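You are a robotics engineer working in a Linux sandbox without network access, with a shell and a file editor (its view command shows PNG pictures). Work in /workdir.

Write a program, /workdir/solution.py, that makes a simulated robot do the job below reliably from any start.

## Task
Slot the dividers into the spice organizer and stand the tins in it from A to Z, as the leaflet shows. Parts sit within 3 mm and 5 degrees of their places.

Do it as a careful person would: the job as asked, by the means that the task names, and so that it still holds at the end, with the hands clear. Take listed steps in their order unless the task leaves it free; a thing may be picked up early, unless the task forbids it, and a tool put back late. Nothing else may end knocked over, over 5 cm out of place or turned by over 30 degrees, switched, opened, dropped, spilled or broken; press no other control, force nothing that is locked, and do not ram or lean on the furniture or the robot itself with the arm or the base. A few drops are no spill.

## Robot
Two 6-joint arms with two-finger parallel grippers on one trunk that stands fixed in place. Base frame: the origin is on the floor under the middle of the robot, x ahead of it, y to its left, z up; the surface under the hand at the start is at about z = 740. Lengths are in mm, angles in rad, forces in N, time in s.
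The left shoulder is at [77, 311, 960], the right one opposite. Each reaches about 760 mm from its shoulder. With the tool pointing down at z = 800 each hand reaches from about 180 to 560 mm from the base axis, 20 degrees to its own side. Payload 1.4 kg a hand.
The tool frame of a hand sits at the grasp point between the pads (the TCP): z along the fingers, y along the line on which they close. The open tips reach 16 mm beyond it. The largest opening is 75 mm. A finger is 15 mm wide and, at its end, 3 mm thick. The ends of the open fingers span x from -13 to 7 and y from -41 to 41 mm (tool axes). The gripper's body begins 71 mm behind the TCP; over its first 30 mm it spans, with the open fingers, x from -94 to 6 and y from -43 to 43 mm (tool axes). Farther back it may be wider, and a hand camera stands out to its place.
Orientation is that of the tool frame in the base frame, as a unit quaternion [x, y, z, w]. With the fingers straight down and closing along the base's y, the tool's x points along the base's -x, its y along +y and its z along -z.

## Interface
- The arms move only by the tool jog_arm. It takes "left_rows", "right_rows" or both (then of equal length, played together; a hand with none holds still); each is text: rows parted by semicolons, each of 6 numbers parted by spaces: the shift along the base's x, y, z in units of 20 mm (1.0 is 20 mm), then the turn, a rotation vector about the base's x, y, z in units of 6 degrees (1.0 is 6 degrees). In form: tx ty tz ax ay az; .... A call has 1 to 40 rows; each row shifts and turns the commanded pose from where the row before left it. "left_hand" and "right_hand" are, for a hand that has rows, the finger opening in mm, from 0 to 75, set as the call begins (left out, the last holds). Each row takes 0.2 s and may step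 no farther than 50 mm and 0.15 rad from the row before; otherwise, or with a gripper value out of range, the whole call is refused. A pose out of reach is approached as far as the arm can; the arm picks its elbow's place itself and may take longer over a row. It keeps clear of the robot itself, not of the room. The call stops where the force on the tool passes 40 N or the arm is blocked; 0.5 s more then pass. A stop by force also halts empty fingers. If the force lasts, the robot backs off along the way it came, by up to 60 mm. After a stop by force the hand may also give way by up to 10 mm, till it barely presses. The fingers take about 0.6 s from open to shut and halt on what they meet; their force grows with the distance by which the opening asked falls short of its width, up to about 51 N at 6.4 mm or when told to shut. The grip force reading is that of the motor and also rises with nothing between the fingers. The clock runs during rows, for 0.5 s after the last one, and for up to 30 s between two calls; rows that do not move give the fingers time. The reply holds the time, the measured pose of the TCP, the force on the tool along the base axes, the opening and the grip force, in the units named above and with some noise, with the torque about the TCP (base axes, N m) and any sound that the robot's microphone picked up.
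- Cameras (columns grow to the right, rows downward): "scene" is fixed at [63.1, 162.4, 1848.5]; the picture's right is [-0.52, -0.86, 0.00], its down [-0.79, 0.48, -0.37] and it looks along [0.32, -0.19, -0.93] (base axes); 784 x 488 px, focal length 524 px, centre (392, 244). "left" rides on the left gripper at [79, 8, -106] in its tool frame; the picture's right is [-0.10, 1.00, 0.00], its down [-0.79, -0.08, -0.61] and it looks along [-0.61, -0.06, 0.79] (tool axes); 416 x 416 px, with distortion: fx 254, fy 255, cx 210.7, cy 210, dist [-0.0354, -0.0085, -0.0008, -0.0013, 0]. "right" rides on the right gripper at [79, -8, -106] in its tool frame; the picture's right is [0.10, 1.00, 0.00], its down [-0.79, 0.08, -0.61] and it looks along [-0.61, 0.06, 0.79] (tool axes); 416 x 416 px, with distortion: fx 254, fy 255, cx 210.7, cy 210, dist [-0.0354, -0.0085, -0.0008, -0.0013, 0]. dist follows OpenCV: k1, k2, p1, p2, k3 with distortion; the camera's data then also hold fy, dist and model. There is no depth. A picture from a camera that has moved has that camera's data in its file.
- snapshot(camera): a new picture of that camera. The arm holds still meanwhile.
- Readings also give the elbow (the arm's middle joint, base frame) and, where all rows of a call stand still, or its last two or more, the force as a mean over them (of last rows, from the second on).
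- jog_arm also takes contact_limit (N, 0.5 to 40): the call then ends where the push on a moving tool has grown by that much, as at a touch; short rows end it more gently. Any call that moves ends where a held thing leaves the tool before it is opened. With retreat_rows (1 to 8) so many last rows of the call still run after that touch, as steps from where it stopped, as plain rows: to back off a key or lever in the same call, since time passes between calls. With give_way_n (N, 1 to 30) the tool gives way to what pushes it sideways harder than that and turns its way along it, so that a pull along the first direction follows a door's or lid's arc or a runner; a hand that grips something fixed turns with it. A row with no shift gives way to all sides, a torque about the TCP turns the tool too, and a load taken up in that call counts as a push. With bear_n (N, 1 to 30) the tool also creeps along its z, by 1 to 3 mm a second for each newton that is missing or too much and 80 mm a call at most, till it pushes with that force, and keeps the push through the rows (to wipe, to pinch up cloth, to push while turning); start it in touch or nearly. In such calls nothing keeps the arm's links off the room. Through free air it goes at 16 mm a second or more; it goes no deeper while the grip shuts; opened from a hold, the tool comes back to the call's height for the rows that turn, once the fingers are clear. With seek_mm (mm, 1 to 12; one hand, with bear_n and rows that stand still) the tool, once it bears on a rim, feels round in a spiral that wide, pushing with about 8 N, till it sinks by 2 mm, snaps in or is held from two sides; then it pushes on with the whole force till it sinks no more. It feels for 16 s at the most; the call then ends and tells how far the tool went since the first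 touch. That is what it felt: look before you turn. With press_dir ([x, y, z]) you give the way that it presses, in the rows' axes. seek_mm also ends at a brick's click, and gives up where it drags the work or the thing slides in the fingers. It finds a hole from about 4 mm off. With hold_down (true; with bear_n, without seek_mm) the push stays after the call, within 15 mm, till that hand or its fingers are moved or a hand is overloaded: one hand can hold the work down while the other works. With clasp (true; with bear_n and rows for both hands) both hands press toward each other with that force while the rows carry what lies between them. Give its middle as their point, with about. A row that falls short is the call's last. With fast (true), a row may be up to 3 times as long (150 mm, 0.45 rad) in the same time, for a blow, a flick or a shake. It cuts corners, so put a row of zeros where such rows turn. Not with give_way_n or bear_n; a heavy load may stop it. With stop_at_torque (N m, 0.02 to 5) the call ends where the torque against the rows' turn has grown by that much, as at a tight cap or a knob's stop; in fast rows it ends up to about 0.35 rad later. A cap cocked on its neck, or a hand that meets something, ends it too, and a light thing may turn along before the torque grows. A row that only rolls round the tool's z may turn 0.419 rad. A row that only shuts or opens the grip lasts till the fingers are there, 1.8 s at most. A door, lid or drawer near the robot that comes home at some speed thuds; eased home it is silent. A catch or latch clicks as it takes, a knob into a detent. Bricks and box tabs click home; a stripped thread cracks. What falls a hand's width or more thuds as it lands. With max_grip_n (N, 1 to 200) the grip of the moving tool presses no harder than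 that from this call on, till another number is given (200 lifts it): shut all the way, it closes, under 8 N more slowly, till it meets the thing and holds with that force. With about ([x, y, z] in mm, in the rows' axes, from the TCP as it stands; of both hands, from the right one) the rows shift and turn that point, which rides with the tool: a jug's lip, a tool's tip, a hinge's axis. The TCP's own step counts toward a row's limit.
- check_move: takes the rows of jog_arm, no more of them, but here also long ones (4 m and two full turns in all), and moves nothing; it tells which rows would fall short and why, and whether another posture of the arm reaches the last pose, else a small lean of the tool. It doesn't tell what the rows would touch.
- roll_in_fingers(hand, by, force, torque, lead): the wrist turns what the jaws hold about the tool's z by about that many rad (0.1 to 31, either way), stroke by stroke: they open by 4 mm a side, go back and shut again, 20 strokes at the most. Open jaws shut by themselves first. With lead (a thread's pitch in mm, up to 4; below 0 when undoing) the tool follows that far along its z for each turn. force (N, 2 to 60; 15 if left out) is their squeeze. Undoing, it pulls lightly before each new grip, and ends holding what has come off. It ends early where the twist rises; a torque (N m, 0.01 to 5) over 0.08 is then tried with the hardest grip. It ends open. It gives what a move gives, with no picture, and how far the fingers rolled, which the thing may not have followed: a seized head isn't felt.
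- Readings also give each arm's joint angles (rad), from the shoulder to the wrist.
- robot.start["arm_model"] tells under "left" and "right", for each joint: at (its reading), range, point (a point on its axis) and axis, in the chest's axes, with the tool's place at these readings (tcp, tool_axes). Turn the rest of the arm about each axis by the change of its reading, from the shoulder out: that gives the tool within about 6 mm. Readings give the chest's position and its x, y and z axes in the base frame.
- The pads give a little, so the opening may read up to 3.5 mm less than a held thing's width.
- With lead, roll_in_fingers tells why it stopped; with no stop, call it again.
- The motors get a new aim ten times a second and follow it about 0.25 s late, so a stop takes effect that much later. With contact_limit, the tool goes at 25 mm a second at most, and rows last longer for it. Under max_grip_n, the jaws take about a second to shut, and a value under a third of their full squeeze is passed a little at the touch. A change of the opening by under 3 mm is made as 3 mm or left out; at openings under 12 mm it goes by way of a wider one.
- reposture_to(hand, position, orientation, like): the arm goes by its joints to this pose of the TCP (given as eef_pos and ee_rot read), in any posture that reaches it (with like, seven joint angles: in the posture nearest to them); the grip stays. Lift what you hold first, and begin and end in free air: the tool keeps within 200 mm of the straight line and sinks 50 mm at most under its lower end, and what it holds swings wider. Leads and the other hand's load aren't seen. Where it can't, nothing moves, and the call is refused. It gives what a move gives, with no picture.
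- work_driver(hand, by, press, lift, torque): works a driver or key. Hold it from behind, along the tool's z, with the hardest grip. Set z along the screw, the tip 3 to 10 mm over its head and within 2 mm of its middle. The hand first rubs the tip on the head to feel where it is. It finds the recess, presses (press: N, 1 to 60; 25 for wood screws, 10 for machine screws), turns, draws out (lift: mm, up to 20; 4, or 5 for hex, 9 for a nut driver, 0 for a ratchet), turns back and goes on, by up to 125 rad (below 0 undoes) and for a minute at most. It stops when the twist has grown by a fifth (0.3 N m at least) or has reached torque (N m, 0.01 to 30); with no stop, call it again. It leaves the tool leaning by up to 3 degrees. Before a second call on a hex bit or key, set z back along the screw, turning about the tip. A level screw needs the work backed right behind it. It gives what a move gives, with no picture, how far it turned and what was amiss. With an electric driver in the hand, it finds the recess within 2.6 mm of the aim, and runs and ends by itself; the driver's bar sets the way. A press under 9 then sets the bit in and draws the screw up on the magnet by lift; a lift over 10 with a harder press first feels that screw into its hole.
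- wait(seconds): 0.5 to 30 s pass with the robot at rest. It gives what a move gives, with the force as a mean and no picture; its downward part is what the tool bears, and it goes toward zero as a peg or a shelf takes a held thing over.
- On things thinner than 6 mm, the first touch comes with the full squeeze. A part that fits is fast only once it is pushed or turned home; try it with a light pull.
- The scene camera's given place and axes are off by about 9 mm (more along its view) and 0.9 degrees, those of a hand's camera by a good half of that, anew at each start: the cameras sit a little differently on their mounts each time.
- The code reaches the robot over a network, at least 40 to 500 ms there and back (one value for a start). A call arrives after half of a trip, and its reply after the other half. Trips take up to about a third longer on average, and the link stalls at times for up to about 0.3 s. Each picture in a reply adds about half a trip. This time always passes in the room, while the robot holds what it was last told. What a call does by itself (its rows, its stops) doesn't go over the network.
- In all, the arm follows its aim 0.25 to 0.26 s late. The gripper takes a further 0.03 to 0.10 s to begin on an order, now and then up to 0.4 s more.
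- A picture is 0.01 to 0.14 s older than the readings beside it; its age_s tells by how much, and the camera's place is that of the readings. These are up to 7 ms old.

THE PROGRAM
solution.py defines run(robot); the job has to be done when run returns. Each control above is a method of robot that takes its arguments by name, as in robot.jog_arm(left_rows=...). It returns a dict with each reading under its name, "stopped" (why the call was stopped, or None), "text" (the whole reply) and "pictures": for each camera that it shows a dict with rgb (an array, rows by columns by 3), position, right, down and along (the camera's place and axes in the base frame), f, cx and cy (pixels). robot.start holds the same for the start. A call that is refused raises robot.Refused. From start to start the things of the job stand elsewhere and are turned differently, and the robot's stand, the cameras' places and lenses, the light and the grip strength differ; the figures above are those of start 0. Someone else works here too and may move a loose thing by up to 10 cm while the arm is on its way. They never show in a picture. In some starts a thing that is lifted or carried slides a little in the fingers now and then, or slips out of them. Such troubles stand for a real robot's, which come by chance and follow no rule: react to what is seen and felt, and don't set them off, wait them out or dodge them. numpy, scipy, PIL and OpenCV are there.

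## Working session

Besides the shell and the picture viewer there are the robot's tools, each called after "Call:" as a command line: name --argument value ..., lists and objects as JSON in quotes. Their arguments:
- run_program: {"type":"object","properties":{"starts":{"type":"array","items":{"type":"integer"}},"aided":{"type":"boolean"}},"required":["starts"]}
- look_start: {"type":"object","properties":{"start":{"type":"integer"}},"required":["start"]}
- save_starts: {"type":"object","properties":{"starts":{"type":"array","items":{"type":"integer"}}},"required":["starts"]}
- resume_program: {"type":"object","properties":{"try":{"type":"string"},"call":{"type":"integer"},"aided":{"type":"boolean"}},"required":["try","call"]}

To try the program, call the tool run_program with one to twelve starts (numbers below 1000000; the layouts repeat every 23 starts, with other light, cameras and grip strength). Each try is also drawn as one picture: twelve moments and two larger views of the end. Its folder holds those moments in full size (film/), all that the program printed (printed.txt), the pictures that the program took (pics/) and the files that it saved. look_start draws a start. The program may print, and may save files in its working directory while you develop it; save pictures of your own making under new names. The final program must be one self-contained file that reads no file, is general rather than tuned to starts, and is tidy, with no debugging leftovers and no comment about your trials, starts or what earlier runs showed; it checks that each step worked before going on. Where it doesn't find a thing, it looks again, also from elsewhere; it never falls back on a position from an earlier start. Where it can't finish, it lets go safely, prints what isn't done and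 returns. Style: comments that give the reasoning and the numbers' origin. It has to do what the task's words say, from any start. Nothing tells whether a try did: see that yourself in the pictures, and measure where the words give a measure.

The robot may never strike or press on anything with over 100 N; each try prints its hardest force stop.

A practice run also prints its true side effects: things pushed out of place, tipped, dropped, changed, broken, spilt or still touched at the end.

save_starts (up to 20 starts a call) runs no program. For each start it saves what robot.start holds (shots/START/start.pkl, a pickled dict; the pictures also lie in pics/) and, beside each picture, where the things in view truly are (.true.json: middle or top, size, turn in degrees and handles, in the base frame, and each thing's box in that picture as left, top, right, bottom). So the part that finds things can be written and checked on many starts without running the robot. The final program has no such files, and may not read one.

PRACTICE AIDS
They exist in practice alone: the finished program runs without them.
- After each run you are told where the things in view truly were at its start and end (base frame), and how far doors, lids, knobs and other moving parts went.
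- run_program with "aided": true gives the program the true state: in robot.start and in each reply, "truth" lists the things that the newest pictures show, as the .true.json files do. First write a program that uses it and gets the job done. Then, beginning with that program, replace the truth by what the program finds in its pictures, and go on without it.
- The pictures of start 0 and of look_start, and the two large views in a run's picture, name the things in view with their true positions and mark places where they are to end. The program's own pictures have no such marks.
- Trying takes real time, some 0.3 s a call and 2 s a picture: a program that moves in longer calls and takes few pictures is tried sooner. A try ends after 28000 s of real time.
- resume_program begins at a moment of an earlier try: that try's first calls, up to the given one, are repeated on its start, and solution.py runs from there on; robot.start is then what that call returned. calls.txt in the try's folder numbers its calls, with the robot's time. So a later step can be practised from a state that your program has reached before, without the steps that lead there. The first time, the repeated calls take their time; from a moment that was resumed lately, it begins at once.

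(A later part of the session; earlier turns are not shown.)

```bash
cd /workdir && cat m/f_plan.py m/g_motion.py
```

```text
# ---------------------------------------------------------------- what stands where, and room for the hand

@dataclass(eq=False)
class Part:
    name: str
    shape: object
    pose: np.ndarray = None      # where it was last seen or put
    lost: bool = True            # whether it has to be looked for
    home: np.ndarray = None      # its place in the organizer's frame, once it sits there
    done: bool = False           # whether it was seen to sit there as it should
    inspected: bool = False      # whether its place there was last measured from several sides
    tried: list = field(default_factory=list)        # the tool poses in which it was to be taken or placed


@dataclass
class Solid:
    """An upright block with rounded corners; the pose is that of the middle of its foot."""
    pose: np.ndarray
    half: np.ndarray
    height: float
    rounding: float = 0.0

    def distance(self, points):
        local = apply(inverse(self.pose), points)
        x, y = np.moveaxis(np.abs(local[..., :2]) - self.half + self.rounding, -1, 0)
        aside = np.hypot(np.maximum(x, 0), np.maximum(y, 0)) + np.minimum(np.maximum(x, y), 0) - self.rounding
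        above = local[..., 2] - self.height
        return np.hypot(np.maximum(aside, 0), np.maximum(above, 0)) + np.minimum(np.maximum(aside, above), 0)


# The deck on which the arms stand and both shoulders, as far as check_move keeps a hand away from them.
ROBOT = [Solid(pose(z=TABLE_Z), np.array([150.0, 430.0]), 107.0),
         *(Solid(pose(*shoulder(hand)[:2], TABLE_Z), np.full(2, 84.0), 290.0, 84.0) for hand in SIDE)]


@dataclass
class Bench:
    """All that is known to stand on the table."""
    box: np.ndarray = None
    leaflet: np.ndarray = None
    parts: list = field(default_factory=list)
    bare: tuple = None           # what plain_table found

    def move_box(self, place):
        self.box = pose(*place[:2, 3], TABLE_Z) @ turn("z", heading_of(place))
        for part in self.parts:
            if part.home is not None:
                part.pose = self.box @ part.home

    def solids(self, but=()):
        solids = [Solid(part.pose, part.shape.half, part.shape.height, part.shape.rounding)
                  for part in self.parts if part not in but and part.pose is not None]
        if self.box is not None:
            wall = (BOX_WALL + GROOVE_DEPTH) / 2
            for axis, side in product(np.eye(2), (1, -1)):
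                solids.append(Solid(self.box @ pose(*side * axis * (BOX_HALF - wall)), np.where(axis, wall, BOX_HALF), BOX_RIM))
        if self.leaflet is not None:         # with its stand behind it, and 8 mm to spare all round
            solids.append(Solid(self.leaflet @ LeafletShape.LEAN @ pose(30), np.array([38, LeafletShape.HALF + 8]),
                                LeafletShape.HEIGHT + 8))
        return solids + ROBOT


def hand_spheres(opening):
    """Spheres (x, y, z, radius) in the tool frame that outline fingers, body and camera, as the other hand sees them."""
    spheres = [(85, 8, -116, 14), (85, -8, -116, 14), (50, 0, -116, 12), (-44, 0, -140, 40), (-44, 0, -220, 45)]
    spheres += [(x, y, -85, 16) for x in (-80, -44, -8) for y in (-35, 0, 35)]
    for z in np.arange(16, -57, -6):
        front = np.interp(-z, -FINGER_INNER[:, 2], FINGER_INNER[:, 0]) - max(0, -40 - z)
        thickness = np.interp(-z, -FINGER_OUTER[:3, 2], FINGER_OUTER[:3, 1])
        spheres += [(x, side * (opening / 2 + out), z, 0)
                    for x in np.linspace(front, 5.5, 4) for out in (0, thickness) for side in (1, -1)]
    return np.array(spheres, float)


def clearance(tools, spheres, solids, foot=np.inf):
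    """For each pose of a stack, the smallest gap between the spheres and the solids or a tray's rim.

    Far out the table may appear lower than it is; the foot of a thing that stands there tells by how much.
    """
    centres = apply(tools, spheres[:, :3])
    gaps = centres[..., 2] - min(TABLE_Z + TRAY_FLOOR, foot + 2)
    low, high = centres.reshape(-1, 3).min(0) - 80, centres.reshape(-1, 3).max(0) + 80
    for solid in solids:
        if np.linalg.norm(solid.pose[:2, 3] - np.clip(solid.pose[:3, 3], low, high)[:2]) < np.linalg.norm(solid.half):
            gaps = np.minimum(gaps, solid.distance(centres))
    return (gaps - spheres[:, 3]).min(-1)


LINK_RADIUS = 50.0
WRIST_MOTOR = 45.0               # the links go on by this much beyond the wrist
ARM_MARGIN = 15.0                # the robot keeps its arms apart by their readings, which are some way off


def links_of(hand, tool):
    """An endlessly tall block round the arm's links: they lie in the upright plane through shoulder and wrist."""
    span = (tool @ inverse(WRIST_TO_TOOL))[:2, 3] - shoulder(hand)[:2]
    length, radius = np.linalg.norm(span) + WRIST_MOTOR, LINK_RADIUS + ARM_MARGIN
    middle = pose(*shoulder(hand)[:2], TABLE_Z) @ turn("z", np.arctan2(span[1], span[0])) @ pose(length / 2)
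    return Solid(middle, np.array([length / 2 + radius, radius]), np.inf, radius)


def arm_clearance(hand, tools, spheres, solids):
    """The same as clearance, and also between the arm's links and whatever is endlessly tall."""
    wrists = (tools @ inverse(WRIST_TO_TOOL))[..., None, :3, 3]
    inward = (shoulder(hand) - wrists) / np.linalg.norm(shoulder(hand) - wrists, axis=-1, keepdims=True)
    links = wrists + np.arange(-WRIST_MOTOR, 250, 40)[:, None] * inward
    gaps = [solid.distance(links).min(-1) - LINK_RADIUS for solid in solids if solid.height == np.inf]
    return np.min([clearance(tools, spheres, solids), *gaps], 0)


def posture_cost(arm, tools):
    """Low where the joints are far from their limits and the wrist is straight; endless out of reach."""
    joints = arm.joints_for(tools)
    room = joint_room(joints)
    cost = 3 * np.exp(-np.maximum(room, 0) / 0.12) + 0.3 * joints[..., 4] ** 2 + 0.15 * joints[..., 5] ** 2
    return np.where(room > 0.04, cost, np.inf)


def grip_costs(arm, place, yaws, grips, opening, solids, moves=(), tried=()):
    """For each grip on a thing at this place, the cost of the best of the yaws, and the place turned by that yaw.

    The arm has to reach the thing there, at cruising height, and after each of the moves in the thing's frame.
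    All things stand on the table and the hand comes from above, so its lowest pose is the tightest.
    """
    places = place @ turn("z", yaws)
    tools = places[:, None] @ grips
    stops = [tools, pose(z=CRUISE_Z - TABLE_Z) @ tools] + [places[:, None] @ move @ grips for move in moves]
    costs = np.max([posture_cost(arm, stop) for stop in stops], 0)
    for tool in tried:           # what has to be done again is better done some 25 degrees or 30 mm differently
        costs += 5 * np.exp(-(((tools - tool) * [1.6, 1.6, 1.6, 1 / 30]) ** 2).sum((-1, -2)))
    fine = np.isfinite(costs)
    if fine.any():
        gaps = clearance(tools[fine], hand_spheres(opening), solids, place[2, 3])
        costs[fine] += np.where(gaps > 1, 5 * np.exp(-np.maximum(gaps, 0) / 5), np.inf)
    return costs.min(0), places[costs.argmin(0)]


SIGHT = np.array([-np.sin(20 * DEG), 0, np.cos(20 * DEG)])      # the middle of the view that the gripper leaves free


def viewpoint(arm, point, distance, yaw, lean, solids, margin=20):
    """The free tool pose nearest to the one that shows the point from this distance, yaw and lean."""
    further, turned, leans = np.meshgrid(np.arange(0, 161, 20), np.arange(-90, 91, 10) * DEG, np.arange(0, 61, 7.5) * DEG)
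    hands = hand_pose(np.zeros(3), yaw + turned, leans)
    aimed = arm.mount[:3, 3] + (distance + further)[..., None] * SIGHT
    tools = pose(*np.moveaxis(point - (hands[..., :3, :3] @ aimed[..., None])[..., 0], -1, 0)) @ hands
    costs = posture_cost(arm, tools) + (further / 50) ** 2 + (turned / (20 * DEG)) ** 2 + ((leans - lean) / (20 * DEG)) ** 2
    for best in np.argsort(costs, axis=None)[:np.isfinite(costs).sum()]:
        tool = tools.reshape(-1, 4, 4)[best]
        spheres = hand_spheres(75)
        lowest = (apply(tool, spheres[:, :3])[:, 2] - spheres[:, 3]).min()
        if lowest > CRUISE_Z and arm_clearance(arm.hand, tool, spheres, solids) > margin:
            return tool
    return None


# ---------------------------------------------------------------- moving an arm

class Trouble(Exception):
    """A step did not go as planned; the caller looks again and decides what to do."""


class Missing(Trouble):
    """A search of the whole table has not found a part."""


class BoxMoved(Trouble):
    """The organizer is not where it was."""


def between(start, end, shift_step, turn_step=4 * DEG):
    """Poses on the straight way from start (left out) to end."""
    shift, rotation = end[:3, 3] - start[:3, 3], to_twist(inverse(start) @ end)[3:]
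    count = int(max(1, np.ceil(np.linalg.norm(shift) / shift_step), np.ceil(np.linalg.norm(rotation) / turn_step)))
    return [pose(*shift * k) @ start @ from_twist(np.r_[0, 0, 0, rotation * k]) for k in np.linspace(0, 1, count + 1)[1:]]


class Arm(Calibration):
    """One arm. All poses are true ones; the calibration turns them into what the motors are told."""

    def __init__(self, robot, hand, bench):
        super().__init__(hand)
        self.robot, self.bench, self.reply = robot, bench, robot.start
        self.command = self.reading          # rows count from the last command, not from the reading
        self.part, self.held = None, None    # what the hand holds, and its pose in the tool frame
        self.other = None                    # the other arm

    @property
    def reading(self):
        return frame(Rotation.from_quat(self.reply[self.hand + "_ee_rot"]).as_matrix(), self.reply[self.hand + "_eef_pos"])

    @property
    def tool(self):
        """Where the tool has got to."""
        return self.tool_at(joints_for(self.hand, self.reading))

    @property
    def aim(self):
        """Where the tool was last told to be."""
        return self.tool_at(joints_for(self.hand, self.command))

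    @property
    def opening(self):
        return self.reply[self.hand + "_gripper_width"]

    @property
    def force(self):
        return np.array(self.reply[self.hand + "_force"])

    def look(self):
        """A new picture, in which what the hand holds is left out."""
        picture = Picture(self, self.robot.snapshot(camera=self.hand)["pictures"][self.hand], self.opening)
        if self.part is not None:
            picture.cover_part(self.part.shape, picture.tool @ self.held)
        return picture

    def play(self, path, rest=2, opening=None, touching=False, **options):
        """Go through a list of joint readings, then rest for some rows. Tells why it stopped early, if it did.

        In free air the next move counts from where the tool came to rest. While it is touching something
        it counts from the command, so that the soft joints keep up their push.
        """
        if not np.isfinite(path).all():
            raise Trouble(f"the {self.hand} arm cannot reach")
        commands = [self.command] + [forward(self.hand, joints) for joints in path]
        commands += commands[-1:] * rest
        if opening is not None:
            options[self.hand + "_hand"] = float(opening)
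        for first in range(0, len(commands) - 1, 40):
            part = commands[first:first + 41]
            rows = [np.r_[(b[:3, 3] - a[:3, 3]) / 20, to_twist(b @ inverse(a))[3:] / (6 * DEG)]
                    for a, b in zip(part, part[1:])]
            text = "; ".join(" ".join(f"{value:.5f}" for value in row) for row in rows)
            self.reply = self.robot.jog_arm(**{self.hand + "_rows": text}, **options)
            stopped = self.reply["stopped"] or ("out of reach" in self.reply["text"] and "out of reach")
            if stopped:
                break
        self.command = commands[-1] if touching and not stopped else self.reading
        if self.part is not None and ("left the tool" in (stopped or "") or self.opening < self.part.shape.half[1] / 2.5):
            part, self.part = self.part, None
            place = self.tool @ self.held
            part.pose, part.lost = pose(*place[:2, 3], TABLE_Z) @ turn("z", heading_of(place)), True
            raise Trouble(f"the {part.name} slipped out of the fingers")
        return stopped

    def reachable(self, tool):
        """The pose itself or, if it is a little too far, the nearest one that is not."""
        inward = shoulder(self.hand) - (tool @ inverse(WRIST_TO_TOOL))[:3, 3]
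        options = pose(*np.outer(inward / np.linalg.norm(inward), np.arange(0, 15, 0.5))) @ tool
        return options[np.argmax(joint_room(self.joints_for(options)) > 0.03)]

    def line(self, stops, step):
        return [self.joints_for(self.reachable(at)) for a, b in zip(stops, stops[1:]) for at in between(a, b, step)]

    def arc(self, start, goal):
        """The way on which all joints turn evenly, so that none leaves its range; it starts and ends softly."""
        start, end = self.joints_for(start), self.joints_for(goal)
        if not np.isfinite([start, end]).all():
            raise Trouble(f"the {self.hand} arm cannot reach")
        for count in range(1, 200):
            share = np.linspace(0, 1, count + 1)[:, None]
            path = start + (end - start) * (share - np.sin(2 * np.pi * share) / (3 * np.pi))
            tools = forward(self.hand, path)
            steps = np.abs([to_twist(inverse(a) @ b) for a, b in zip(tools, tools[1:])])
            if np.linalg.norm(steps[:, :3], axis=1).max() < 40 and np.linalg.norm(steps[:, 3:], axis=1).max() < 0.14:
                return list(path[1:])

    def slide(self, *goals, step=15.0, **options):
        """Go to each of the tool poses in a straight line."""
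        return self.play(self.line([self.aim, *goals], step), **options)

    def settle(self, goal, step=8.0, tolerance=0.7):
        """Go to a pose in free air. Friction leaves the tool about 1 mm off, anew each time, so try till it is near."""
        for again in range(6):
            self.slide(goal, step=step, rest=2)
            if apart(self.tool, goal) < tolerance * (1 + again / 6):
                break

    def grip(self, opening, **options):
        return self.play([], rest=5, opening=opening, **options)

    def spheres(self):
        """The outline of the hand and of what it holds."""
        spheres = hand_spheres(self.opening)
        if self.part is not None:
            (length, width), height = self.part.shape.half, self.part.shape.height
            points = list(product(np.linspace(-length, length, int(length / 12) + 2), (-width, width), (0, height)))
            spheres = np.vstack([spheres, np.c_[apply(self.held, points), np.zeros(len(points))]])
        return spheres

    def obstacles(self):
        """What stands on the table, and endlessly tall blocks round the other arm, its hand and its load."""
        tool, spheres = self.other.tool, self.other.spheres()
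        upright = pose(*tool[:2, 3], TABLE_Z) @ turn("z", yaw_of(tool))
        centres = apply(inverse(upright) @ tool, spheres[:, :3])[:, :2]
        low, high = (centres - spheres[:, 3:]).min(0), (centres + spheres[:, 3:]).max(0)
        hand = Solid(upright @ pose(*(low + high) / 2), (high - low) / 2 + ARM_MARGIN, np.inf, 30.0)
        return self.bench.solids(but=(self.part, self.other.part)) + [hand, links_of(self.other.hand, tool)]

    def raised(self, tool, extra=0.0):
        """The pose above this one in which hand and load pass over all tins."""
        spheres = self.spheres()
        lowest = (apply(tool, spheres[:, :3])[:, 2] - spheres[:, 3]).min()
        return self.reachable(pose(z=max(0, CRUISE_Z + extra - lowest)) @ tool)

    def drawn_in(self, tool, radius):
        """The pose turned upright and drawn back towards the shoulder, short of the leaflet."""
        out = tool[:2, 3] - shoulder(self.hand)[:2]
        heading = np.arctan2(out[1], out[0])
        yaw = heading + np.clip(wrapped(yaw_of(tool) - heading), -1.2, 1.2)
        place = shoulder(self.hand)[:2] + out * min(1, radius / np.linalg.norm(out))
        return self.raised(hand_pose([*place, tool[2, 3]], yaw, 0.6 * np.arccos(-tool[2, 2])), 25)

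    def route(self, goal):
        """A way up, over and down to a tool pose, and its smallest gap: the first of a few that keeps well clear."""
        start, solids, best = self.aim, self.obstacles(), ([], -np.inf)
        for extra, radius in ((0, None), (25, None), (50, None), (0, 440), (0, 360), (0, 280)):
            stops = [self.raised(start, extra), self.raised(goal, extra)]
            if radius:
                stops[1:1] = self.drawn_in(start, radius), self.drawn_in(goal, radius)
            if joint_room(self.joints_for(np.array(stops[1:]))).min() < 0 or np.isnan(self.joints_for(stops[0])).any():
                continue
            over = [joints for a, b in zip(stops, stops[1:]) for joints in self.arc(a, b)]
            gap = arm_clearance(self.hand, np.array([self.tool_at(joints) for joints in over]), self.spheres(), solids).min()
            if gap > best[1]:
                best = self.line([start, stops[0]], 20) + over + self.line([stops[-1], goal], 15), gap
            if gap > 14:
                break
        return best

    def travel(self, goal, make_way=True, **options):
        """Go to a tool pose through free air; the other arm makes way if need be."""
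        path, gap = self.route(goal)
        if gap < 14 and make_way and self.other.part is None:
            self.other.park()
            path, gap = self.route(goal)
        if gap < 2:
            raise Trouble(f"there is no free way for the {self.hand} arm")
        stopped = self.play(path, rest=3, **options)
        if stopped:
            reached = np.argmin(np.abs(path - joints_for(self.hand, self.reading)).max(1))
            self.play(self.arc(self.aim, self.tool_at(path[max(reached - 4, 0)])))       # back off the way it came
            raise Trouble(f"the {self.hand} arm was stopped on its way: {stopped}")

    def rise(self):
        """Go straight up until hand and load are above all tins."""
        self.slide(self.raised(self.aim), step=12)

    def polar(self, radius, inward, z, lean):
        """A tool pose that faces away from the shoulder; inward is its heading towards the other arm, in degrees."""
        yaw = -SIDE[self.hand] * inward * DEG
        position = shoulder(self.hand) * [1, 1, 0] + [radius * np.cos(yaw), radius * np.sin(yaw), z]
        return hand_pose(position, yaw, lean * DEG)

    def park(self):
        """Wait at the robot's side, out of the other arm's way."""
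        rest = self.polar(250, -45, 970, 0)
        if np.linalg.norm((self.tool - rest)[:3, 3]) > 30:
            self.travel(rest, make_way=False)

    def view(self, point, distance, aside, lean):
        """A picture of the point from about this distance, aside and lean (degrees); None if it is out of reach."""
        outward = np.arctan2(*(point - shoulder(self.hand))[1::-1])
        tool = viewpoint(self, point, distance, outward + aside * DEG, lean * DEG, self.bench.solids(but=[self.part]))
        if tool is None:
            return None
        self.travel(tool, opening=None if self.part else 75)
        return self.look()
```

```bash
cd /workdir && cat m/i_take.py m/j_divider.py
```

```text
# ---------------------------------------------------------------- taking a part and letting it go

PAD = np.array([-3.0, 0.0, 6.0])         # the middle of a finger's pad in the tool frame


def grip_at(x, z, lean):
    """The tool's pose in a part's frame that puts the pads' middle at this point, with the camera on the +x side."""
    return hand_pose([x, 0, z], np.pi, lean * DEG) @ pose(*-PAD)


def filled(picture, place, shape):
    """The share of a divider's inside that has its colour."""
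    pixels = picture.pixels_of(apply(place, shape.core))[None]
    shown = picture.shows(pixels)
    return shape.likeness(picture.sample(pixels))[shown].sum() / (shown.sum() + 1)


def sight(picture, part, doubt):
    """Correct the pose of the part that is to be taken; doubt is how far off it may be."""
    round_one = part.shape is TIN_SHAPE
    spread = spread_of((doubt, doubt, min(doubt, 3)), (0.4, 0.4, 0.01 if round_one else doubt / 2))
    if round_one:
        found, fit = locate_tin(picture, part.pose, lying_spread(part.pose, doubt) if lies(part.pose) else spread)
        say('   sight', getattr(picture, 'index', ''), round(fit.share, 2), round(fit.support), tw(inverse(part.pose) @ found)[:3])
    else:
        found, fit = locate(picture, part.pose, part.shape, spread, search=doubt > 2)
    if not round_one: say('   filled', filled(picture, found, part.shape))
    if fit.share < 0.22 or not (round_one or filled(picture, found, part.shape) > 0.4):
        part.lost = True
        raise Trouble(f"the {part.name} is not where it was")
    part.pose = levelled(found)


def check_room(arm, part, picture, place, grip):
    """Make sure that no tin has been put where the hand is about to go."""
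    notice_tins(arm.bench, [picture])
    if clearance(place @ grip, arm.spheres(), arm.bench.solids(but=[part]), place[2, 3]) < -2:
        raise Trouble(f"something stands in the way of the {part.name}")


def take(arm, part, place, grip, opening):
    """Grasp a part and lift it. The place is its pose, turned so that the grip fits it."""
    hover, steep = arm.raised(place @ grip), lies(place) or lean_of(grip) < 32 * DEG
    # From a hand that leans far, the camera sees the lids edge-on; so it first looks from higher up.
    first = None if steep else viewpoint(arm, apply(place, (0, 0, 50)), 200, yaw_of(hover), 25 * DEG, arm.bench.solids())
    arm.travel(hover if first is None else first, opening=opening)
    picture = arm.look()
    part.home, part.pose = None, place
    part.lost = part.shape is TIN_SHAPE and not lies(place)      # a standing tin has to be recognised once more
    check_room(arm, part, picture, place, grip)
    if part.lost or apart(part.pose, place) > 15:
        raise Trouble(f"the {part.name} is not where it was")
    part.pose = pose(*(part.pose - place)[:3, 3]) @ place
    if first is not None:
        arm.travel(arm.raised(part.pose @ grip))
        picture = arm.look()
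    sight(picture, part, 3 if part.shape is TIN_SHAPE else 4.5)
    arm.slide(pose(z=35) @ part.pose @ grip, rest=0)
    if arm.slide(part.pose @ grip, step=8, rest=3) == "out of reach":
        # The robot keeps the hand off its own deck; the open jaws leave room to stand a little aside.
        arm.slide(pose(x=4) @ arm.aim, pose(x=4) @ part.pose @ grip, step=8, rest=3)
    sight(arm.look(), part, 2)
    seen = to_twist(inverse(part.pose) @ arm.tool @ inverse(grip))
    say('  at grasp', seen * [1, 1, 1, 57.3, 57.3, 57.3])
    arm.grip(0)
    if abs(arm.opening - 2 * part.shape.half[1] + 1) > 3:
        arm.grip(opening)
        part.lost = True
        raise Trouble(f"the fingers missed the {part.name}")
    # The jaws centre the part and turn it square; the rest stays as it was seen.
    arm.part, arm.held = part, inverse(from_twist(seen * [1, 0, 1, 0, 1, 0]) @ grip)
    arm.slide(pose(z=14) @ arm.aim, step=3, rest=0, touching=True)
    arm.rise()


def touch_down(arm, place, deepest):
    """Lower the held part until the tool stays behind its command by more than friction explains."""
    for depth in np.arange(1, deepest + 1, 2):
        arm.slide(pose(z=-depth) @ place @ inverse(arm.held), step=2, touching=True)
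        if (arm.tool - arm.aim)[2, 3] > 3:
            break
    say('  down', depth, (arm.tool - arm.aim)[:3, 3], tw(inverse(place) @ arm.tool @ arm.held))


def let_go(arm, opening, home=None):
    """Take the push off, open, and rise out of the way."""
    if np.linalg.norm((arm.tool - arm.aim)[:3, 3]) > 0.5:
        arm.slide(arm.tool, step=3, rest=0)
    part, arm.part = arm.part, None
    part.pose, part.home = levelled(arm.tool @ arm.held) if home is None else arm.bench.box @ home, home
    arm.grip(opening)
    arm.rise()


def sliding(arm, doubt):
    """The spread of a part's pose in the fingers: it can only slide and turn between the pads."""
    pad = pose(*apply(inverse(arm.held), PAD))
    if arm.part.shape is TIN_SHAPE:
        return adjoint(pad) @ spread_of((doubt, 0.5, doubt), (0.5, doubt, 0.01))
    return adjoint(pad) @ spread_of((doubt, 0.2, doubt), (0.1, doubt * 40 / arm.part.shape.half[0], 0.05))


def gauge_tin(arm):
    """Measure how the tin sits in the fingers. Returns the picture, with the tin left out."""
    picture = arm.look().develop()
    found, fit = locate_tin(picture, picture.tool @ arm.held, sliding(arm, 3), slides=(0, 7, 14, 21))
    pad = pose(*apply(inverse(arm.held), PAD)); say('  held', getattr(picture, 'index', ''), round(fit.share, 2), round(fit.support), tw(inverse(picture.tool @ arm.held @ pad) @ found @ pad))
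    arm.held = inverse(picture.tool) @ found
    picture.cover_part(TIN_SHAPE, found)
    return picture


def set_down(arm, spot, opening):
    """Put the held part on a bare spot, from which it can be taken with another grip or hand."""
    arm.travel(arm.raised(spot @ inverse(arm.held)))
    picture = gauge_tin(arm) if arm.part.shape is TIN_SHAPE else arm.look()
    check_room(arm, arm.part, picture, spot, inverse(arm.held))
    arm.slide(*[pose(z=z) @ spot @ inverse(arm.held) for z in (60, 12)])
    arm.slide(pose(z=6) @ spot @ inverse(arm.held), step=3)
    touch_down(arm, pose(z=4) @ spot, 18)        # the spot may be on the table or on a tray
    let_go(arm, opening)


# ---------------------------------------------------------------- standing the tins in

def stand_in(arm, home, opening):
    """Stand the held tin in its cell."""
    bench, tin = arm.bench, arm.part
    arm.travel(arm.raised(bench.box @ home @ inverse(arm.held)))
    box = locate_box(gauge_tin(arm), bench)
    bench.move_box(box)
    above = [box @ home @ pose(z=z) @ inverse(arm.held) for z in (TIN_HEIGHT + 5, SLOT_DEPTH + 8, SLOT_DEPTH - 10, 1.5)]
    arm.slide(*above[:2])
    arm.slide(above[2], step=4, touching=True)
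    say('  entry', (arm.tool - arm.aim)[:3, 3])
    if (arm.tool - arm.aim)[2, 3] > 6:
        raise Trouble(f"the {tin.name} caught on the edge of its cell")
    # Pressed on the floor, the soft wrist would skid it forward; so it is let go just short of that.
    arm.settle(above[3], step=6)
    say('  down', (arm.tool - above[3])[:3, 3])
    let_go(arm, opening, home)


def tin_in_box(picture, bench, tin, box):
    """The pose in the organizer's frame of a tin that stands in its cell; None if it is not there.

    One picture tells a tin's distance only roughly. Here the floor's known height makes up for that.
    """
    outside = Partly(TIN_SHAPE, box_shape(bench, but=tin).blocks, tin.home)
    guess = box @ pose(z=0.7) @ tin.home         # the rounded rims make the organizer appear this much too low
    found, fit = locate_tin(picture, guess, spread_of((2.5, 2.5, 0.3), (0.1, 0.1, 0.01)), outside)
    say('   inbox', getattr(picture, 'index', ''), round(fit.share, 2), round(fit.support))
    return pose(*(inverse(box) @ found - tin.home)[:2, 3]) @ tin.home if fit.share > 0.2 else None


TOLERANCE = 1.5                  # of the task's 3 mm; the rest is left for the error of measuring


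def centre(arm, tin, home, grip, opening):
    """Shift a tin that stands in its cell until it is seen in the middle. The home is turned so that the grip fits it."""
    bench = arm.bench
    hover = arm.raised(bench.box @ home @ grip)
    if apart(arm.tool, hover) > 10 or abs(wrapped(yaw_of(arm.tool) - yaw_of(hover))) > 0.1:
        arm.travel(hover, opening=opening)
    bias = np.eye(4)
    for tries_left in (3, 2, 1, 0):
        picture = arm.look()
        box = locate_box(picture, bench)
        seen = tin_in_box(picture, bench, tin, box)
        if seen is None:
            tin.home, tin.lost = None, True
            raise Trouble(f"the {tin.name} does not stand in its cell")
        if tin.inspected:        # several views knew better than this one
            bias, tin.inspected = pose(*(tin.home - seen)[:2, 3]), False
        tin.home = bias @ seen
        say('RESULT', tin.name, 3 - tries_left, (tin.home - home)[:2, 3])
        bench.move_box(box)
        tin.done = apart(tin.home, home) < (TOLERANCE if tries_left else 2.2)
        if tin.done or not tries_left:
            return
        error = (tin.home - home)[:3, 3]
        around = box @ pose(*error) @ home @ grip
        arm.slide(pose(z=25) @ around, rest=0)
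        arm.settle(around, tolerance=1.5)
        # As they shut, the jaws push the tin to their middle.
        seen, tool = tin_in_box(arm.look(), bench, tin, box), arm.tool
        aside = 0 if seen is None else (inverse(tool) @ box @ seen)[1, 3]
        arm.grip(0)
        goal = pose(z=1.5) @ pose(*-box[:3, :3] @ error) @ tool @ pose(y=aside)
        arm.settle(goal, step=1, tolerance=0.5)
        say('  shift', round(aside, 1), (arm.tool - goal)[:3, 3])
        arm.grip(opening)
        arm.rise()


def inspect(arms, bench, homes):
    """Measure all tins in the organizer once more, each from both arms' sides. Homes has each tin's proper place.

    A picture tells well where a tin is across the line of sight, and along it the worse the flatter it looks.
    """
    tins = [part for part in bench.parts if part.shape is TIN_SHAPE and part.home is not None]
    views = {tin: [] for tin in tins}
    for arm, x in product(arms, (-85, 85)):
        picture = arm.view(apply(bench.box, (x, 0, TIN_HEIGHT)), 230, 0, 5)
        box = None if picture is None else locate_box(picture, bench)
        for tin in tins if picture else ():
            lid = box @ pose(*tin.home[:3, 3]) @ pose(z=TIN_HEIGHT)
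            if picture.shows(picture.pixels_of(apply(lid, ring(TIN_RADIUS, 0, TinShape.ROUND)))).all():
                views[tin].append((tin_in_box(picture, bench, tin, box), apply(inverse(lid), picture.camera[:3, 3])))
    for tin, seen in views.items():
        # The height of the lid is in doubt by 0.5 mm, which moves it along the line of sight.
        found = [(place[:2, 3], np.linalg.inv(0.1 * np.eye(2) + np.outer(*[0.5 * eye[:2] / eye[2]] * 2)) / (eye @ eye))
                 for place, eye in seen if place is not None]
        if found:
            middle = np.linalg.solve(sum(weight for _, weight in found), sum(weight @ at for at, weight in found))
            say('INSPECT', tin.name, middle - homes[tin.name][:2, 3], 'was', (tin.home - homes[tin.name])[:2, 3], len(seen), np.array([at - middle for at, _ in found]).round(1).tolist())
            tin.home, tin.inspected = pose(*middle - tin.home[:2, 3]) @ tin.home, True
            tin.done = apart(tin.home, homes[tin.name]) < 2.0
        elif seen:
            say('INSPECT', tin.name, 'gone')
            tin.home, tin.lost, tin.done = None, True, False
    bench.move_box(bench.box)


# ---------------------------------------------------------------- slotting the dividers in

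def threading(half, lags=(0.0, 0.0)):
    """The stops of a divider on its way into the grooves: those for the first end, and those for the second.

    The grooves leave 0.3 mm of play, less than the arm can aim. But it gives way by 1 to 3 mm for each
    newton, so each end is pressed on the wall and wiped over its groove, at a slant so that one edge
    catches. A stop gives the first end's lower corner (x from the groove's back, y from its middle, z
    from the rim), then the divider's yaw, tilt and roll in degrees. A corner inside the wood means a push.
    """
    wide = 1 + (half - SHORT_HALF) / 220         # the farther from the wrist, the more an end lags
    degree = 2 * half * DEG                      # how far one degree moves the second end
    first = [(-2.8, -3 * wide, 3, 4, 5, 7),                  # hover beside the groove,
             (-2.8, -3 * wide, -2.5, 4, 5, 7),               # land on the rim
             (-2.8, 7 * wide, -3, 6, 5, 7),                  # and wipe across.
             (1, 7 * wide, -4, 6, 5, 3),                     # If it has slipped off inwards, bear on the wall
             (1, -8 * wide, -4, 5.5, 5, 3),                  # and wipe back.
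             (3, -1, -5, 2.5, 5, 3),
             (5, 0, -6, 4 * wide / degree, 9 / degree, 3)]   # At the groove's back, the second end is over its lips.
    # Bearing on the groove's back lifts both ends by their lags. Landing lifts the first end by 2 mm more.
    near, far = -7 - lags[0], -2 - wide - lags[1]
    second = [first[-1],
              (5, 0, near, 4 * wide / degree, (far - near) / degree, 4),
              (5, 0, near, -8 * wide / degree, (far - near) / degree, 4),
              (3, 0, near - 1, -2 / degree, 0, 1),
              (1, 0, near - 3, 0, 0, 0)]
    return np.array(first, float), np.array(second, float)


def over_slot(half, stop):
    """A divider's pose in its slot's frame at one of those stops."""
    (x, y, z), (yaw, tilt, roll) = stop[:3], stop[3:] * DEG
    return pose(half + x, y, SLOT_DEPTH + z) @ turn("z", yaw) @ turn("y", tilt) @ turn("x", -roll) @ pose(-half)


def wipe(arm, slot, stops):
    """Lead the held divider through the stops, its ends moving by 1.5 mm a row at most."""
    half, rows = arm.part.shape.half[0], []
    for a, b in zip(stops, stops[1:]):
        way = max(np.abs(b - a).max(), np.abs(b - a)[3:5].max() * half * DEG)
        rows += list(np.linspace(a, b, int(way / 1.5) + 2)[1:])
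    stopped = arm.play([arm.joints_for(slot @ over_slot(half, row) @ inverse(arm.held)) for row in rows],
                       rest=0, touching=True)
    return not stopped


def gauge(arm, doubt, slides=(0,)):
    """Measure how the divider sits in the fingers, and return the organizer's pose.

    The hand's own camera looks along the divider and tells only where it is sideways. The other hand's
    camera looks at its face and tells the rest. Both see the organizer, which ties them together.
    """
    own, side, shape, tool = arm.look(), arm.other.look(), arm.part.shape, arm.tool
    box = locate_box(own, arm.bench)
    arm.bench.move_box(box)
    side.cover_part(shape, tool @ arm.held)
    side.cover_hand(tool, arm.opening)
    seen_tool = locate_box(side, arm.bench) @ inverse(box) @ tool
    side.develop()
    side.cover_hand(seen_tool, arm.opening, sides=[np.sign(apply(inverse(tool), side.camera[:3, 3])[1])])
    outside = Partly(shape, box_shape(arm.bench).blocks, inverse(box) @ tool @ arm.held)
    guesses = [seen_tool @ arm.held @ pose(z=-slide) for slide in slides]
    found, _ = best_of(side, guesses, outside, sliding(arm, doubt))
    say('   filled', filled(side, found, shape))
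    own.covered[:] = 0
    before_fingers = Partly(shape, [((-300, -20, -20), (12, 20, 60))], pose(-apply(inverse(arm.held), PAD)[0]))
    found, _ = locate(own, tool @ inverse(seen_tool) @ found, before_fingers,
                      spread_of((0.1, 0.4, 0.1), (0.3, 0.05, 0.3)), search=False)
    arm.held = inverse(tool) @ found
    return box


def corners_in(arm, slot):
    """Where the lower corners of both ends are: along the slot and across it from their places, and over the rim."""
    ends = np.outer([1, -1], [arm.part.shape.half[0], 0, 0])
    seen = apply(inverse(slot) @ arm.tool @ arm.held, ends) - ends - [0, 0, SLOT_DEPTH]
    say('  ends', seen.ravel().round(1), 'F', slot[:3, :3].T @ arm.force, 'held', tw(inverse(arm.held))[[0, 2]], round(np.arcsin(arm.held[2, 0]) / DEG, 1))
    return seen


def push_home(arm, slot):
    """Slide the threaded divider down to the floor, rocking it a little where it binds."""
    for depth in (18, 30, SLOT_DEPTH + 5):
        for rocking in range(3):
            level = slot @ pose(z=SLOT_DEPTH - depth)
            rocks = [pose(x, y) @ turn("x", y * DEG) for x, y in ((2, 2), (-2, 2), (-2, -2), (2, -2))] * (rocking > 0)
            arm.slide(*[level @ rock @ inverse(arm.held) for rock in (*rocks, pose())], step=3, touching=True)
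            height = (inverse(slot) @ arm.tool @ arm.held)[2, 3]
            say('  depth', depth, rocking, round(height, 1), arm.force)
            if height < max(SLOT_DEPTH - depth + 4, 1.5):
                break
        else:
            return False
    return True


def thread(arm, home):
    """One attempt to get both ends into their grooves and the divider down on the floor."""
    half = arm.part.shape.half[0]
    first, _ = threading(half)
    arm.slide(gauge(arm, 3, slides=(0, 8)) @ home @ pose(z=4) @ over_slot(half, first[0]) @ inverse(arm.held), step=5)
    slot = gauge(arm, 1) @ home
    corners_in(arm, slot)
    arm.slide(slot @ over_slot(half, first[0]) @ inverse(arm.held), step=2, rest=0, touching=True)
    if wipe(arm, slot, first):
        slot = gauge(arm, 2) @ home
        ends = corners_in(arm, slot)
        lags = np.clip(ends[:, 2] - apply(over_slot(half, first[-1]), [(half, 0, 0), (-half, 0, 0)])[:, 2] + SLOT_DEPTH, -1, 6)
        say('  lags', lags)
        if ends[0, 0] > -2 and ends[0, 2] < -1.5 and wipe(arm, slot, threading(half, lags)[1]):
            slot = gauge(arm, 2) @ home
            if corners_in(arm, slot)[:, 2].max() < -3 and push_home(arm, slot):
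                if corners_in(arm, gauge(arm, 1.5) @ home)[:, 2].max() < 4 - SLOT_DEPTH:
                    return True
    arm.slide(arm.tool, pose(z=12) @ arm.tool, slot @ pose(z=SLOT_DEPTH + 18) @ inverse(arm.held), step=4)
    return False


def post_watcher(arm, slot, margin):
    """Bring the other hand to where its camera looks at the held divider's face."""
    watcher, middle = arm.other, slot[:3, 3] + [0, 0, SLOT_DEPTH + 5]
    outward = np.arctan2(*(middle - shoulder(watcher.hand))[1::-1])
    facing = outward + wrapped(heading_of(slot) + np.pi / 2 - outward, np.pi)
    for extra in (0, 20, 40):
        tool = viewpoint(watcher, middle, 270 + 0.3 * arm.part.shape.half[0], facing, 25 * DEG, watcher.obstacles(), margin + extra)
        if tool is not None:
            say('watch', round(yaw_of(tool) / DEG), round(facing / DEG), round(np.arccos(-tool[2, 2]) / DEG), round(np.linalg.norm((tool @ arm.other.mount)[:3, 3] - middle)))
            with suppress(Trouble):
                return watcher.travel(tool, make_way=False, opening=75)
    raise Trouble("the other hand cannot get a view of the divider")


def slot_in(arm, home, opening):
    """Thread the held divider into its grooves and let it go."""
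    bench = arm.bench
    arm.travel(bench.box @ home @ pose(z=SLOT_DEPTH + 18) @ inverse(arm.held))
    for attempt in range(4):
        if attempt % 2 == 0:
            post_watcher(arm, bench.box @ home, 16 + 5 * attempt)
        ok = thread(arm, home)
        say('RESULT', arm.part.name, attempt, ok)
        if ok:
            arm.part.done = True
            return let_go(arm, opening, home)
    raise Trouble(f"the {arm.part.name} does not go in")
```

```bash
cd /workdir && cat m/k_main.py m/z_dev.py; cat mk.sh lg.sh th.sh
```

```text
# ---------------------------------------------------------------- choosing hand, grip and way

@dataclass
class Handling:
    """How one kind of part is held."""
    grips: np.ndarray            # tool poses in the part's frame
    costs: np.ndarray            # how awkward each grip is in itself
    yaws: np.ndarray             # the turns about its upright that leave it the same
    wide: float                  # the opening in the open
    narrow: float                # the opening in the organizer
    moves: list                  # the poses through which it goes on its way in, from its place


def divider_handling(shape, offsets):
    offsets, leans = np.array(list(product(offsets, range(0, 46, 5)))).T
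    moves = [over_slot(shape.half[0], stop) for stops in threading(shape.half[0]) for stop in stops]
    return Handling(np.array([grip_at(x, 25, lean) for x, lean in zip(offsets, leans)]),
                    np.abs(offsets) / 10 + ((leans - 10) / 25) ** 2, np.array([0, np.pi]), 20, 14, moves)


def tin_handling():
    """Grips as x, z, lean and cost. The pads go 13 mm below the lid, so that the tips stay above the dividers."""
    grips = [(0, 57, lean, (lean / 35) ** 2) for lean in range(0, 66, 5)]
    # At the end of the reach, only a grip high up on the lid keeps the camera off the table.
    grips += [(0, 63, 69, 5), (4, 63, 69, 7), (0, 67, 73, 8), (4, 67, 73, 10)]
    # A lying tin can be taken with the camera over its lid and stood up, or by its middle and laid down another way.
    grips += [(0, 55, lean, 3) for lean in (-45, -52)] + [(0, 35, lean, 2) for lean in (-90, -70, 90, 110, 125)]
    return Handling(np.array([grip_at(*grip[:3]) for grip in grips]), np.array(grips)[:, 3],
                    np.arange(0, 360, 7.5) * DEG, 56, 48, [])


# A short divider is best held by its middle. The long one is held between two of the short ones.
HANDLING = {SHORT_SHAPE: divider_handling(SHORT_SHAPE, (0, 15, 28)),
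            LONG_SHAPE: divider_handling(LONG_SHAPE, (-22, -27, -32, 23, 28, 33)), TIN_SHAPE: tin_handling()}
RELAY_COST = 6.0                 # for setting a part down on the way


def bare_spots(bench, part, half, headings, most):
    """Places between the arms on which something with these half sides could stand clear of all but the part."""
    grid, room = bench.bare
    things = np.array([other.pose[:2, 3] for other in bench.parts if other.pose is not None] + [bench.box[:2, 3]])
    along = np.linspace(-1, 1, 9)[:, None] * [half[0] - half[1], 0, 0]
    points = grid[::3, ::3][(room[::3, ::3] > 20) & (grid[::3, ::3, 0] > min(things[:, 0].min(), 300))]
    spots, solids = [], bench.solids(but=[part])
    for point in sorted(points, key=lambda point: max(np.linalg.norm(point - shoulder(hand)) for hand in SIDE)):
        if len(spots) < most and all(apart(pose(*point), spot) > 40 for spot in spots):
            for spot in pose(*point) @ turn("z", np.array(headings) * DEG):
                foot = apply(spot, along)
                cells = np.clip(np.rint((foot - grid[0, 0])[:, :2] / BARE_STEP).astype(int), 0, np.array(room.shape) - 1)
                if min(room[tuple(cells.T)].min(), *(solid.distance(foot).min() - 12 for solid in solids)) > half[1] + 10:
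                    spots.append(spot)
    return spots


def relay_spots(bench, part):
    """Poses in which the part could be put down on its way."""
    if part.shape is not TIN_SHAPE:
        return bare_spots(bench, part, part.shape.half, range(0, 180, 30), 16)
    lying = bare_spots(bench, part, (TIN_HEIGHT / 2, TIN_RADIUS + 10), range(0, 360, 60), 16 * lies(part.pose))
    return bare_spots(bench, part, part.shape.half, [0], 16) + [spot @ LYING for spot in lying]


@dataclass
class Move:
    cost: float
    arm: Arm
    grip: np.ndarray
    start: np.ndarray            # the part's pose, turned so that the grip fits it
    goal: np.ndarray             # the same where it is to stand next
    final: bool = True           # whether that is in the organizer


def plan(arms, bench, part, home):
    """The cheapest next move: straight to the part's place, or first to a spot from which it gets there."""
    how, solids = HANDLING[part.shape], bench.solids(but=[part])

    def costs_at(place, moves=()):
        opening = how.narrow if within(bench.box, BOX_HALF, place[:3, 3]) else how.wide
        return [grip_costs(arm, place, how.yaws, how.grips, opening, solids, moves, part.tried) for arm in arms]

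    def cheapest(taking, placing):
        costs = [first + then + how.costs for (first, _), (then, _) in zip(taking, placing)]
        k, grip = np.unravel_index(np.argmin(costs), np.shape(costs))
        return Move(costs[k][grip], arms[k], how.grips[grip], taking[k][1][grip], placing[k][1][grip])

    taking, placing = costs_at(part.pose), costs_at(bench.box @ home, how.moves)
    for arm, (costs, _) in zip(arms, taking):
        if any(holder.part is part for holder in arms):          # then hand and grip are given
            costs[:] = np.inf
        if arm.part is part:
            costs[np.argmin([np.linalg.norm(to_twist(arm.held @ grip) * [1, 1, 1, 99, 99, 99]) for grip in how.grips])] = 0
    best = cheapest(taking, placing)
    relays = [costs_at(spot) for spot in relay_spots(bench, part)] if best.cost > RELAY_COST + 2 else []
    direct = [cheapest(there, placing).cost for there in relays]
    for there, cost in zip(relays, direct):
        twice = RELAY_COST + min(cheapest(there, further).cost + rest for further, rest in zip(relays, direct))
        move = cheapest(taking, there)
        move.cost, move.final = move.cost + RELAY_COST + min(cost, twice), False
        best = min(best, move, key=lambda option: option.cost)
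    if not np.isfinite(best.cost):
        raise Trouble(f"neither arm can bring the {part.name} to its place")
    say('PLAN', part.name, best.arm.hand, 'lean', round(np.arctan2(-best.grip[0, 2], -best.grip[2, 2]) / DEG), 'x', apply(best.grip, PAD)[0].round(), 'cost', round(best.cost, 1), best.final or (best.goal[:2, 3], lies(best.goal)), part.pose[:2, 3])
    return best


# ---------------------------------------------------------------- the job

def advance(arms, bench, part, home):
    """Make the next move that brings a part to its place in the organizer."""
    how, move = HANDLING[part.shape], plan(arms, bench, part, home)
    home = inverse(bench.box) @ move.goal
    if part.home is None:
        if move.arm.part is None:
            inside = within(bench.box, BOX_HALF, part.pose[:3, 3])
            part.tried.append(move.start @ move.grip)
            take(move.arm, part, move.start, move.grip, how.narrow if inside else how.wide)
        part.tried.append(move.goal @ move.grip)
        if not move.final:
            return set_down(move.arm, move.goal, how.wide)
        if part.shape is not TIN_SHAPE:
            return slot_in(move.arm, home, how.narrow)
        stand_in(move.arm, home, how.narrow)
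        if lean_of(move.grip) > 27 * DEG:        # then the next move finds a steeper view of it
            return
    centre(move.arm, part, home, move.grip, how.narrow)


def bring(arms, bench, part, home):
    """Bring a part to its place in the organizer. After any trouble, look again and choose anew."""
    trouble = None
    for _ in range(12):
        try:
            for arm in arms if trouble else ():
                arm.rise()
            if isinstance(trouble, BoxMoved):
                find_box_again(arms, bench)
            trouble = None
            if part.lost:
                search(arms, bench, part)
            advance(arms, bench, part, home)
        except Trouble as new:
            trouble = new
            print(trouble)
            say('TROUBLE', trouble)
        if part.done or isinstance(trouble, Missing):
            break
    put_away(arms, bench)


def put_away(arms, bench):
    """Stand whatever a hand still holds on a bare spot that it reaches."""
    for arm in arms:
        for spot in relay_spots(bench, arm.part) if arm.part else ():
            if arm.part is not None:
                how = HANDLING[arm.part.shape]
                (cost,), (place,) = grip_costs(arm, spot, how.yaws, inverse(arm.held)[None], how.wide, bench.solids(but=[arm.part]))
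                if np.isfinite(cost):
                    with suppress(Trouble):
                        set_down(arm, place, how.wide)


def steps_of(bench):
    """The name of each part with its place in the organizer's frame, in the leaflet's order."""
    grooves = [pose(x, 0, BOX_FLOOR) @ turn("z", np.pi / 2) for x in GROOVES]
    grooves.sort(key=lambda home: -(bench.box @ home)[1, 3])
    # Seen from the name plate, A to G fill the back row and M to T the front row, from left to right.
    cells = [pose(CELL * column, CELL * row, BOX_FLOOR) for row in (0.5, -0.5) for column in np.arange(-2.5, 3)]
    return list(zip([part.name for part in bench.parts], grooves + [pose(z=BOX_FLOOR)] + cells))


def open_steps(bench):
    return [(name, home) for name, home in steps_of(bench)
            if not any(part.name == name and part.done and apart(part.home, home) < 10 for part in bench.parts)]


def assemble(arms, bench):
    """Take the open steps in their order. All that follows needs the dividers, but no tin needs another."""
    for name, home in open_steps(bench):
        alike = [part for part in bench.parts if part.name == name]
        part = min(alike, key=lambda part: (part.done, part.lost, part.lost or part.pose[0, 3]))
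        checkpoint(arms, part.name)
        bring(arms, bench, part, home)
        if not part.done: say('TROUBLE GIVEN UP', part.name)
        if not part.done and part.shape is not TIN_SHAPE:
            raise Trouble(f"the {part.name} is not in")


def set_up(robot):
    bench = Bench()
    bench.parts = ([Part("short divider", SHORT_SHAPE) for _ in GROOVES] + [Part("long divider", LONG_SHAPE)]
                   + [Part(f"{spice} tin", TIN_SHAPE) for spice in SPICES])
    arms = [Arm(robot, hand, bench) for hand in SIDE]
    arms[0].other, arms[1].other = arms[1], arms[0]
    return arms, bench


def work(arms, bench):
    """Up to four rounds, each of which does what is still open and then checks all tins."""
    for _ in range(4):
        try:
            if bench.bare is None:
                survey(arms, bench)
            assemble(arms, bench)
            checkpoint(arms, 'inspect')
            inspect(arms, bench, dict(steps_of(bench)))
            if not open_steps(bench):
                return
        except Trouble as trouble:
            print(trouble)
            say('TROUBLE ROUND', trouble)
            if isinstance(trouble, BoxMoved):
                with suppress(Trouble):
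                    find_box_again(arms, bench)


def run(robot):
    arms, bench = set_up(robot)
    try:
        work(arms, bench)
    except robot.Refused as refusal:
        print(refusal)
        with suppress(robot.Refused):
            put_away(arms, bench)
    for arm in arms:
        with suppress(Trouble, robot.Refused):
            arm.park()
    missing = [part.name for part in bench.parts if not part.done]
    print("Not done: " + ", ".join(missing) if missing else "All dividers and tins are in their places.")


# ================================================================ development only
import pickle, time, sys
np.set_printoptions(precision=2, suppress=True, linewidth=170)
LOG = []
def say(*a):
    with open("log.txt", "a") as f: print(*a, file=f)
def tw(T): return to_twist(T) * [1, 1, 1, 57.3, 57.3, 57.3]
def tpose(t): return pose(t['centre'][0], t['centre'][1], t['foot_top_z'][0]) @ turn('z', t['yaw'] * DEG)
def look(self, tag=""):
    r = self.robot.snapshot(camera=self.hand); f = sys._getframe(1); tag = f.f_code.co_name + "<" + f.f_back.f_code.co_name
    p = Picture(self, r["pictures"][self.hand], self.opening)
    if self.part is not None: p.cover_part(self.part.shape, p.tool @ self.held)
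    p.truth = r.get("truth"); p.index = len(LOG); b = self.bench
    LOG.append(dict(hand=self.hand, data=r["pictures"][self.hand], opening=self.opening, truth=r.get("truth"), tag=tag, held=self.held, part=self.part and b.parts.index(self.part), box=b.box, leaflet=b.leaflet,
                    parts=[(q.pose, q.lost, q.home) for q in b.parts], cal=(self.values.copy(), self.base.copy(), self.white.copy(), self.box_guess.copy())))
    return p
Arm.look = look
def save_log(): pickle.dump(LOG, open("log.pkl", "wb")); pickle.dump(CALLS, open("calls.pkl", "wb"))
_play = Arm.play
CALLS = []
def play(self, path, rest=2, opening=None, touching=False, **options):
    want = forward(self.hand, path[-1]) if len(path) and np.isfinite(path).all() else self.command
    try: out = _play(self, path, rest, opening, touching, **options)
    except Trouble as e:
        say('!! at call', self.robot.n, 'z', self.tool[:3, 3], e, '|', self.reply['stopped'], '|', [l for l in self.reply['text'].splitlines() if 'sound' in l or 'thud' in l]); raise
    if out: say('!! stop', self.robot.n, out[:150])
    CALLS.append((self.hand, want, self.reading, self.force, self.reply[self.hand + "_moment"], touching, rest))
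    lag = self.reading[:3, 3] - want[:3, 3]; ang = np.linalg.norm(to_twist(inverse(want) @ self.reading)[3:]) / DEG
    text = " | ".join(l for l in self.reply["text"].splitlines() if not l.startswith(("clock", "left_", "right_", "chest", "truth", "left joints", "right joints")))
    f = sys._getframe(1)
    while f.f_code.co_name in ("slide", "grip", "settle"): f = f.f_back
    with open("moves.txt", "a") as o: print(f"#{self.robot.n} {self.reply['clock']:.0f}", self.hand[0], f.f_code.co_name, len(path), "T" if touching else "", "lag", lag.round(1), round(ang, 1), "F", self.force, "w", self.opening, out or "", text[:300], file=o)
    return out
Arm.play = play
class Counting:
    def __init__(self, robot): self._r, self.n, self.start, self.Refused = robot, 0, robot.start, robot.Refused
    def __getattr__(self, name):
        f = getattr(self._r, name)
        def call(**kw):
            self.n += 1
            return f(**kw)
        return call
def checkpoint(arms, note=""):
    a = arms[0]; bench = a.bench
    st = dict(arms=[{k: getattr(x, k) for k in ("values", "covariance", "base", "white", "box_guess", "command", "held")} | dict(part=bench.parts.index(x.part) if x.part else None) for x in arms],
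              box=bench.box, leaflet=bench.leaflet, bare=bench.bare, parts=[(p.pose, p.lost, p.home) for p in bench.parts], done=[p.done for p in bench.parts])
    pickle.dump(st, open(f"cp{a.robot.n}.pkl", "wb")); say("CHECKPOINT", a.robot.n, note, 'pic', len(LOG), 't', round(max(x.reply['clock'] for x in arms)))
def restore(robot, file):
    st = pickle.load(open(file, "rb")); arms, bench = set_up(robot); bench.box, bench.leaflet, bench.bare = st["box"], st["leaflet"], st["bare"]
    for p, v in zip(bench.parts, st["parts"]): p.pose, p.lost, p.home = v
    for k, p in enumerate(bench.parts): p.done = st["done"][k] if "done" in st else p.home is not None
    for x, d in zip(arms, st["arms"]):
        d = dict(d); k = d.pop("part"); x.__dict__.update(d); x.part = None if k is None else bench.parts[k]
    return arms, bench
_run = run
def run(robot):
    try: main(Counting(robot))
    except Trouble as e: say('TROUBLE FINAL', e)
    finally: save_log()
def main(robot): _run(robot)
#!/bin/bash
# mk.sh extra.py : development build
cd /workdir; cat m/[a-y]_*.py m/z_dev.py "$@" > solution.py
#!/bin/bash
# lg.sh RUN [pattern]: condensed log
for d in /workdir/runs/$1*; do echo "== $d"; grep -E "${2:-CAL|LINEUP|plate|PLAN|RESULT|TROUBLE|Error|!!}" $d/log.txt | cut -c1-190; grep -A12 Traceback $d/printed.txt | cut -c1-200; done
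#!/bin/bash
for d in /workdir/runs/$1*; do echo "== $d"; grep -E 'PLAN [sl][a-z]* div|RESULT [sl][a-z]* div|ends|lags|watch|TROUBLE|!!' $d/log.txt | sed -e 's/  */ /g' -e 's/held.*//' -e 's/ ends//' -e 's/F \[[^]]*\]//' | cut -c1-110 | awk '/^ \[|lags/{printf "%s", $0; next} {print " " $0}'; grep -A12 Traceback $d/printed.txt; done
```

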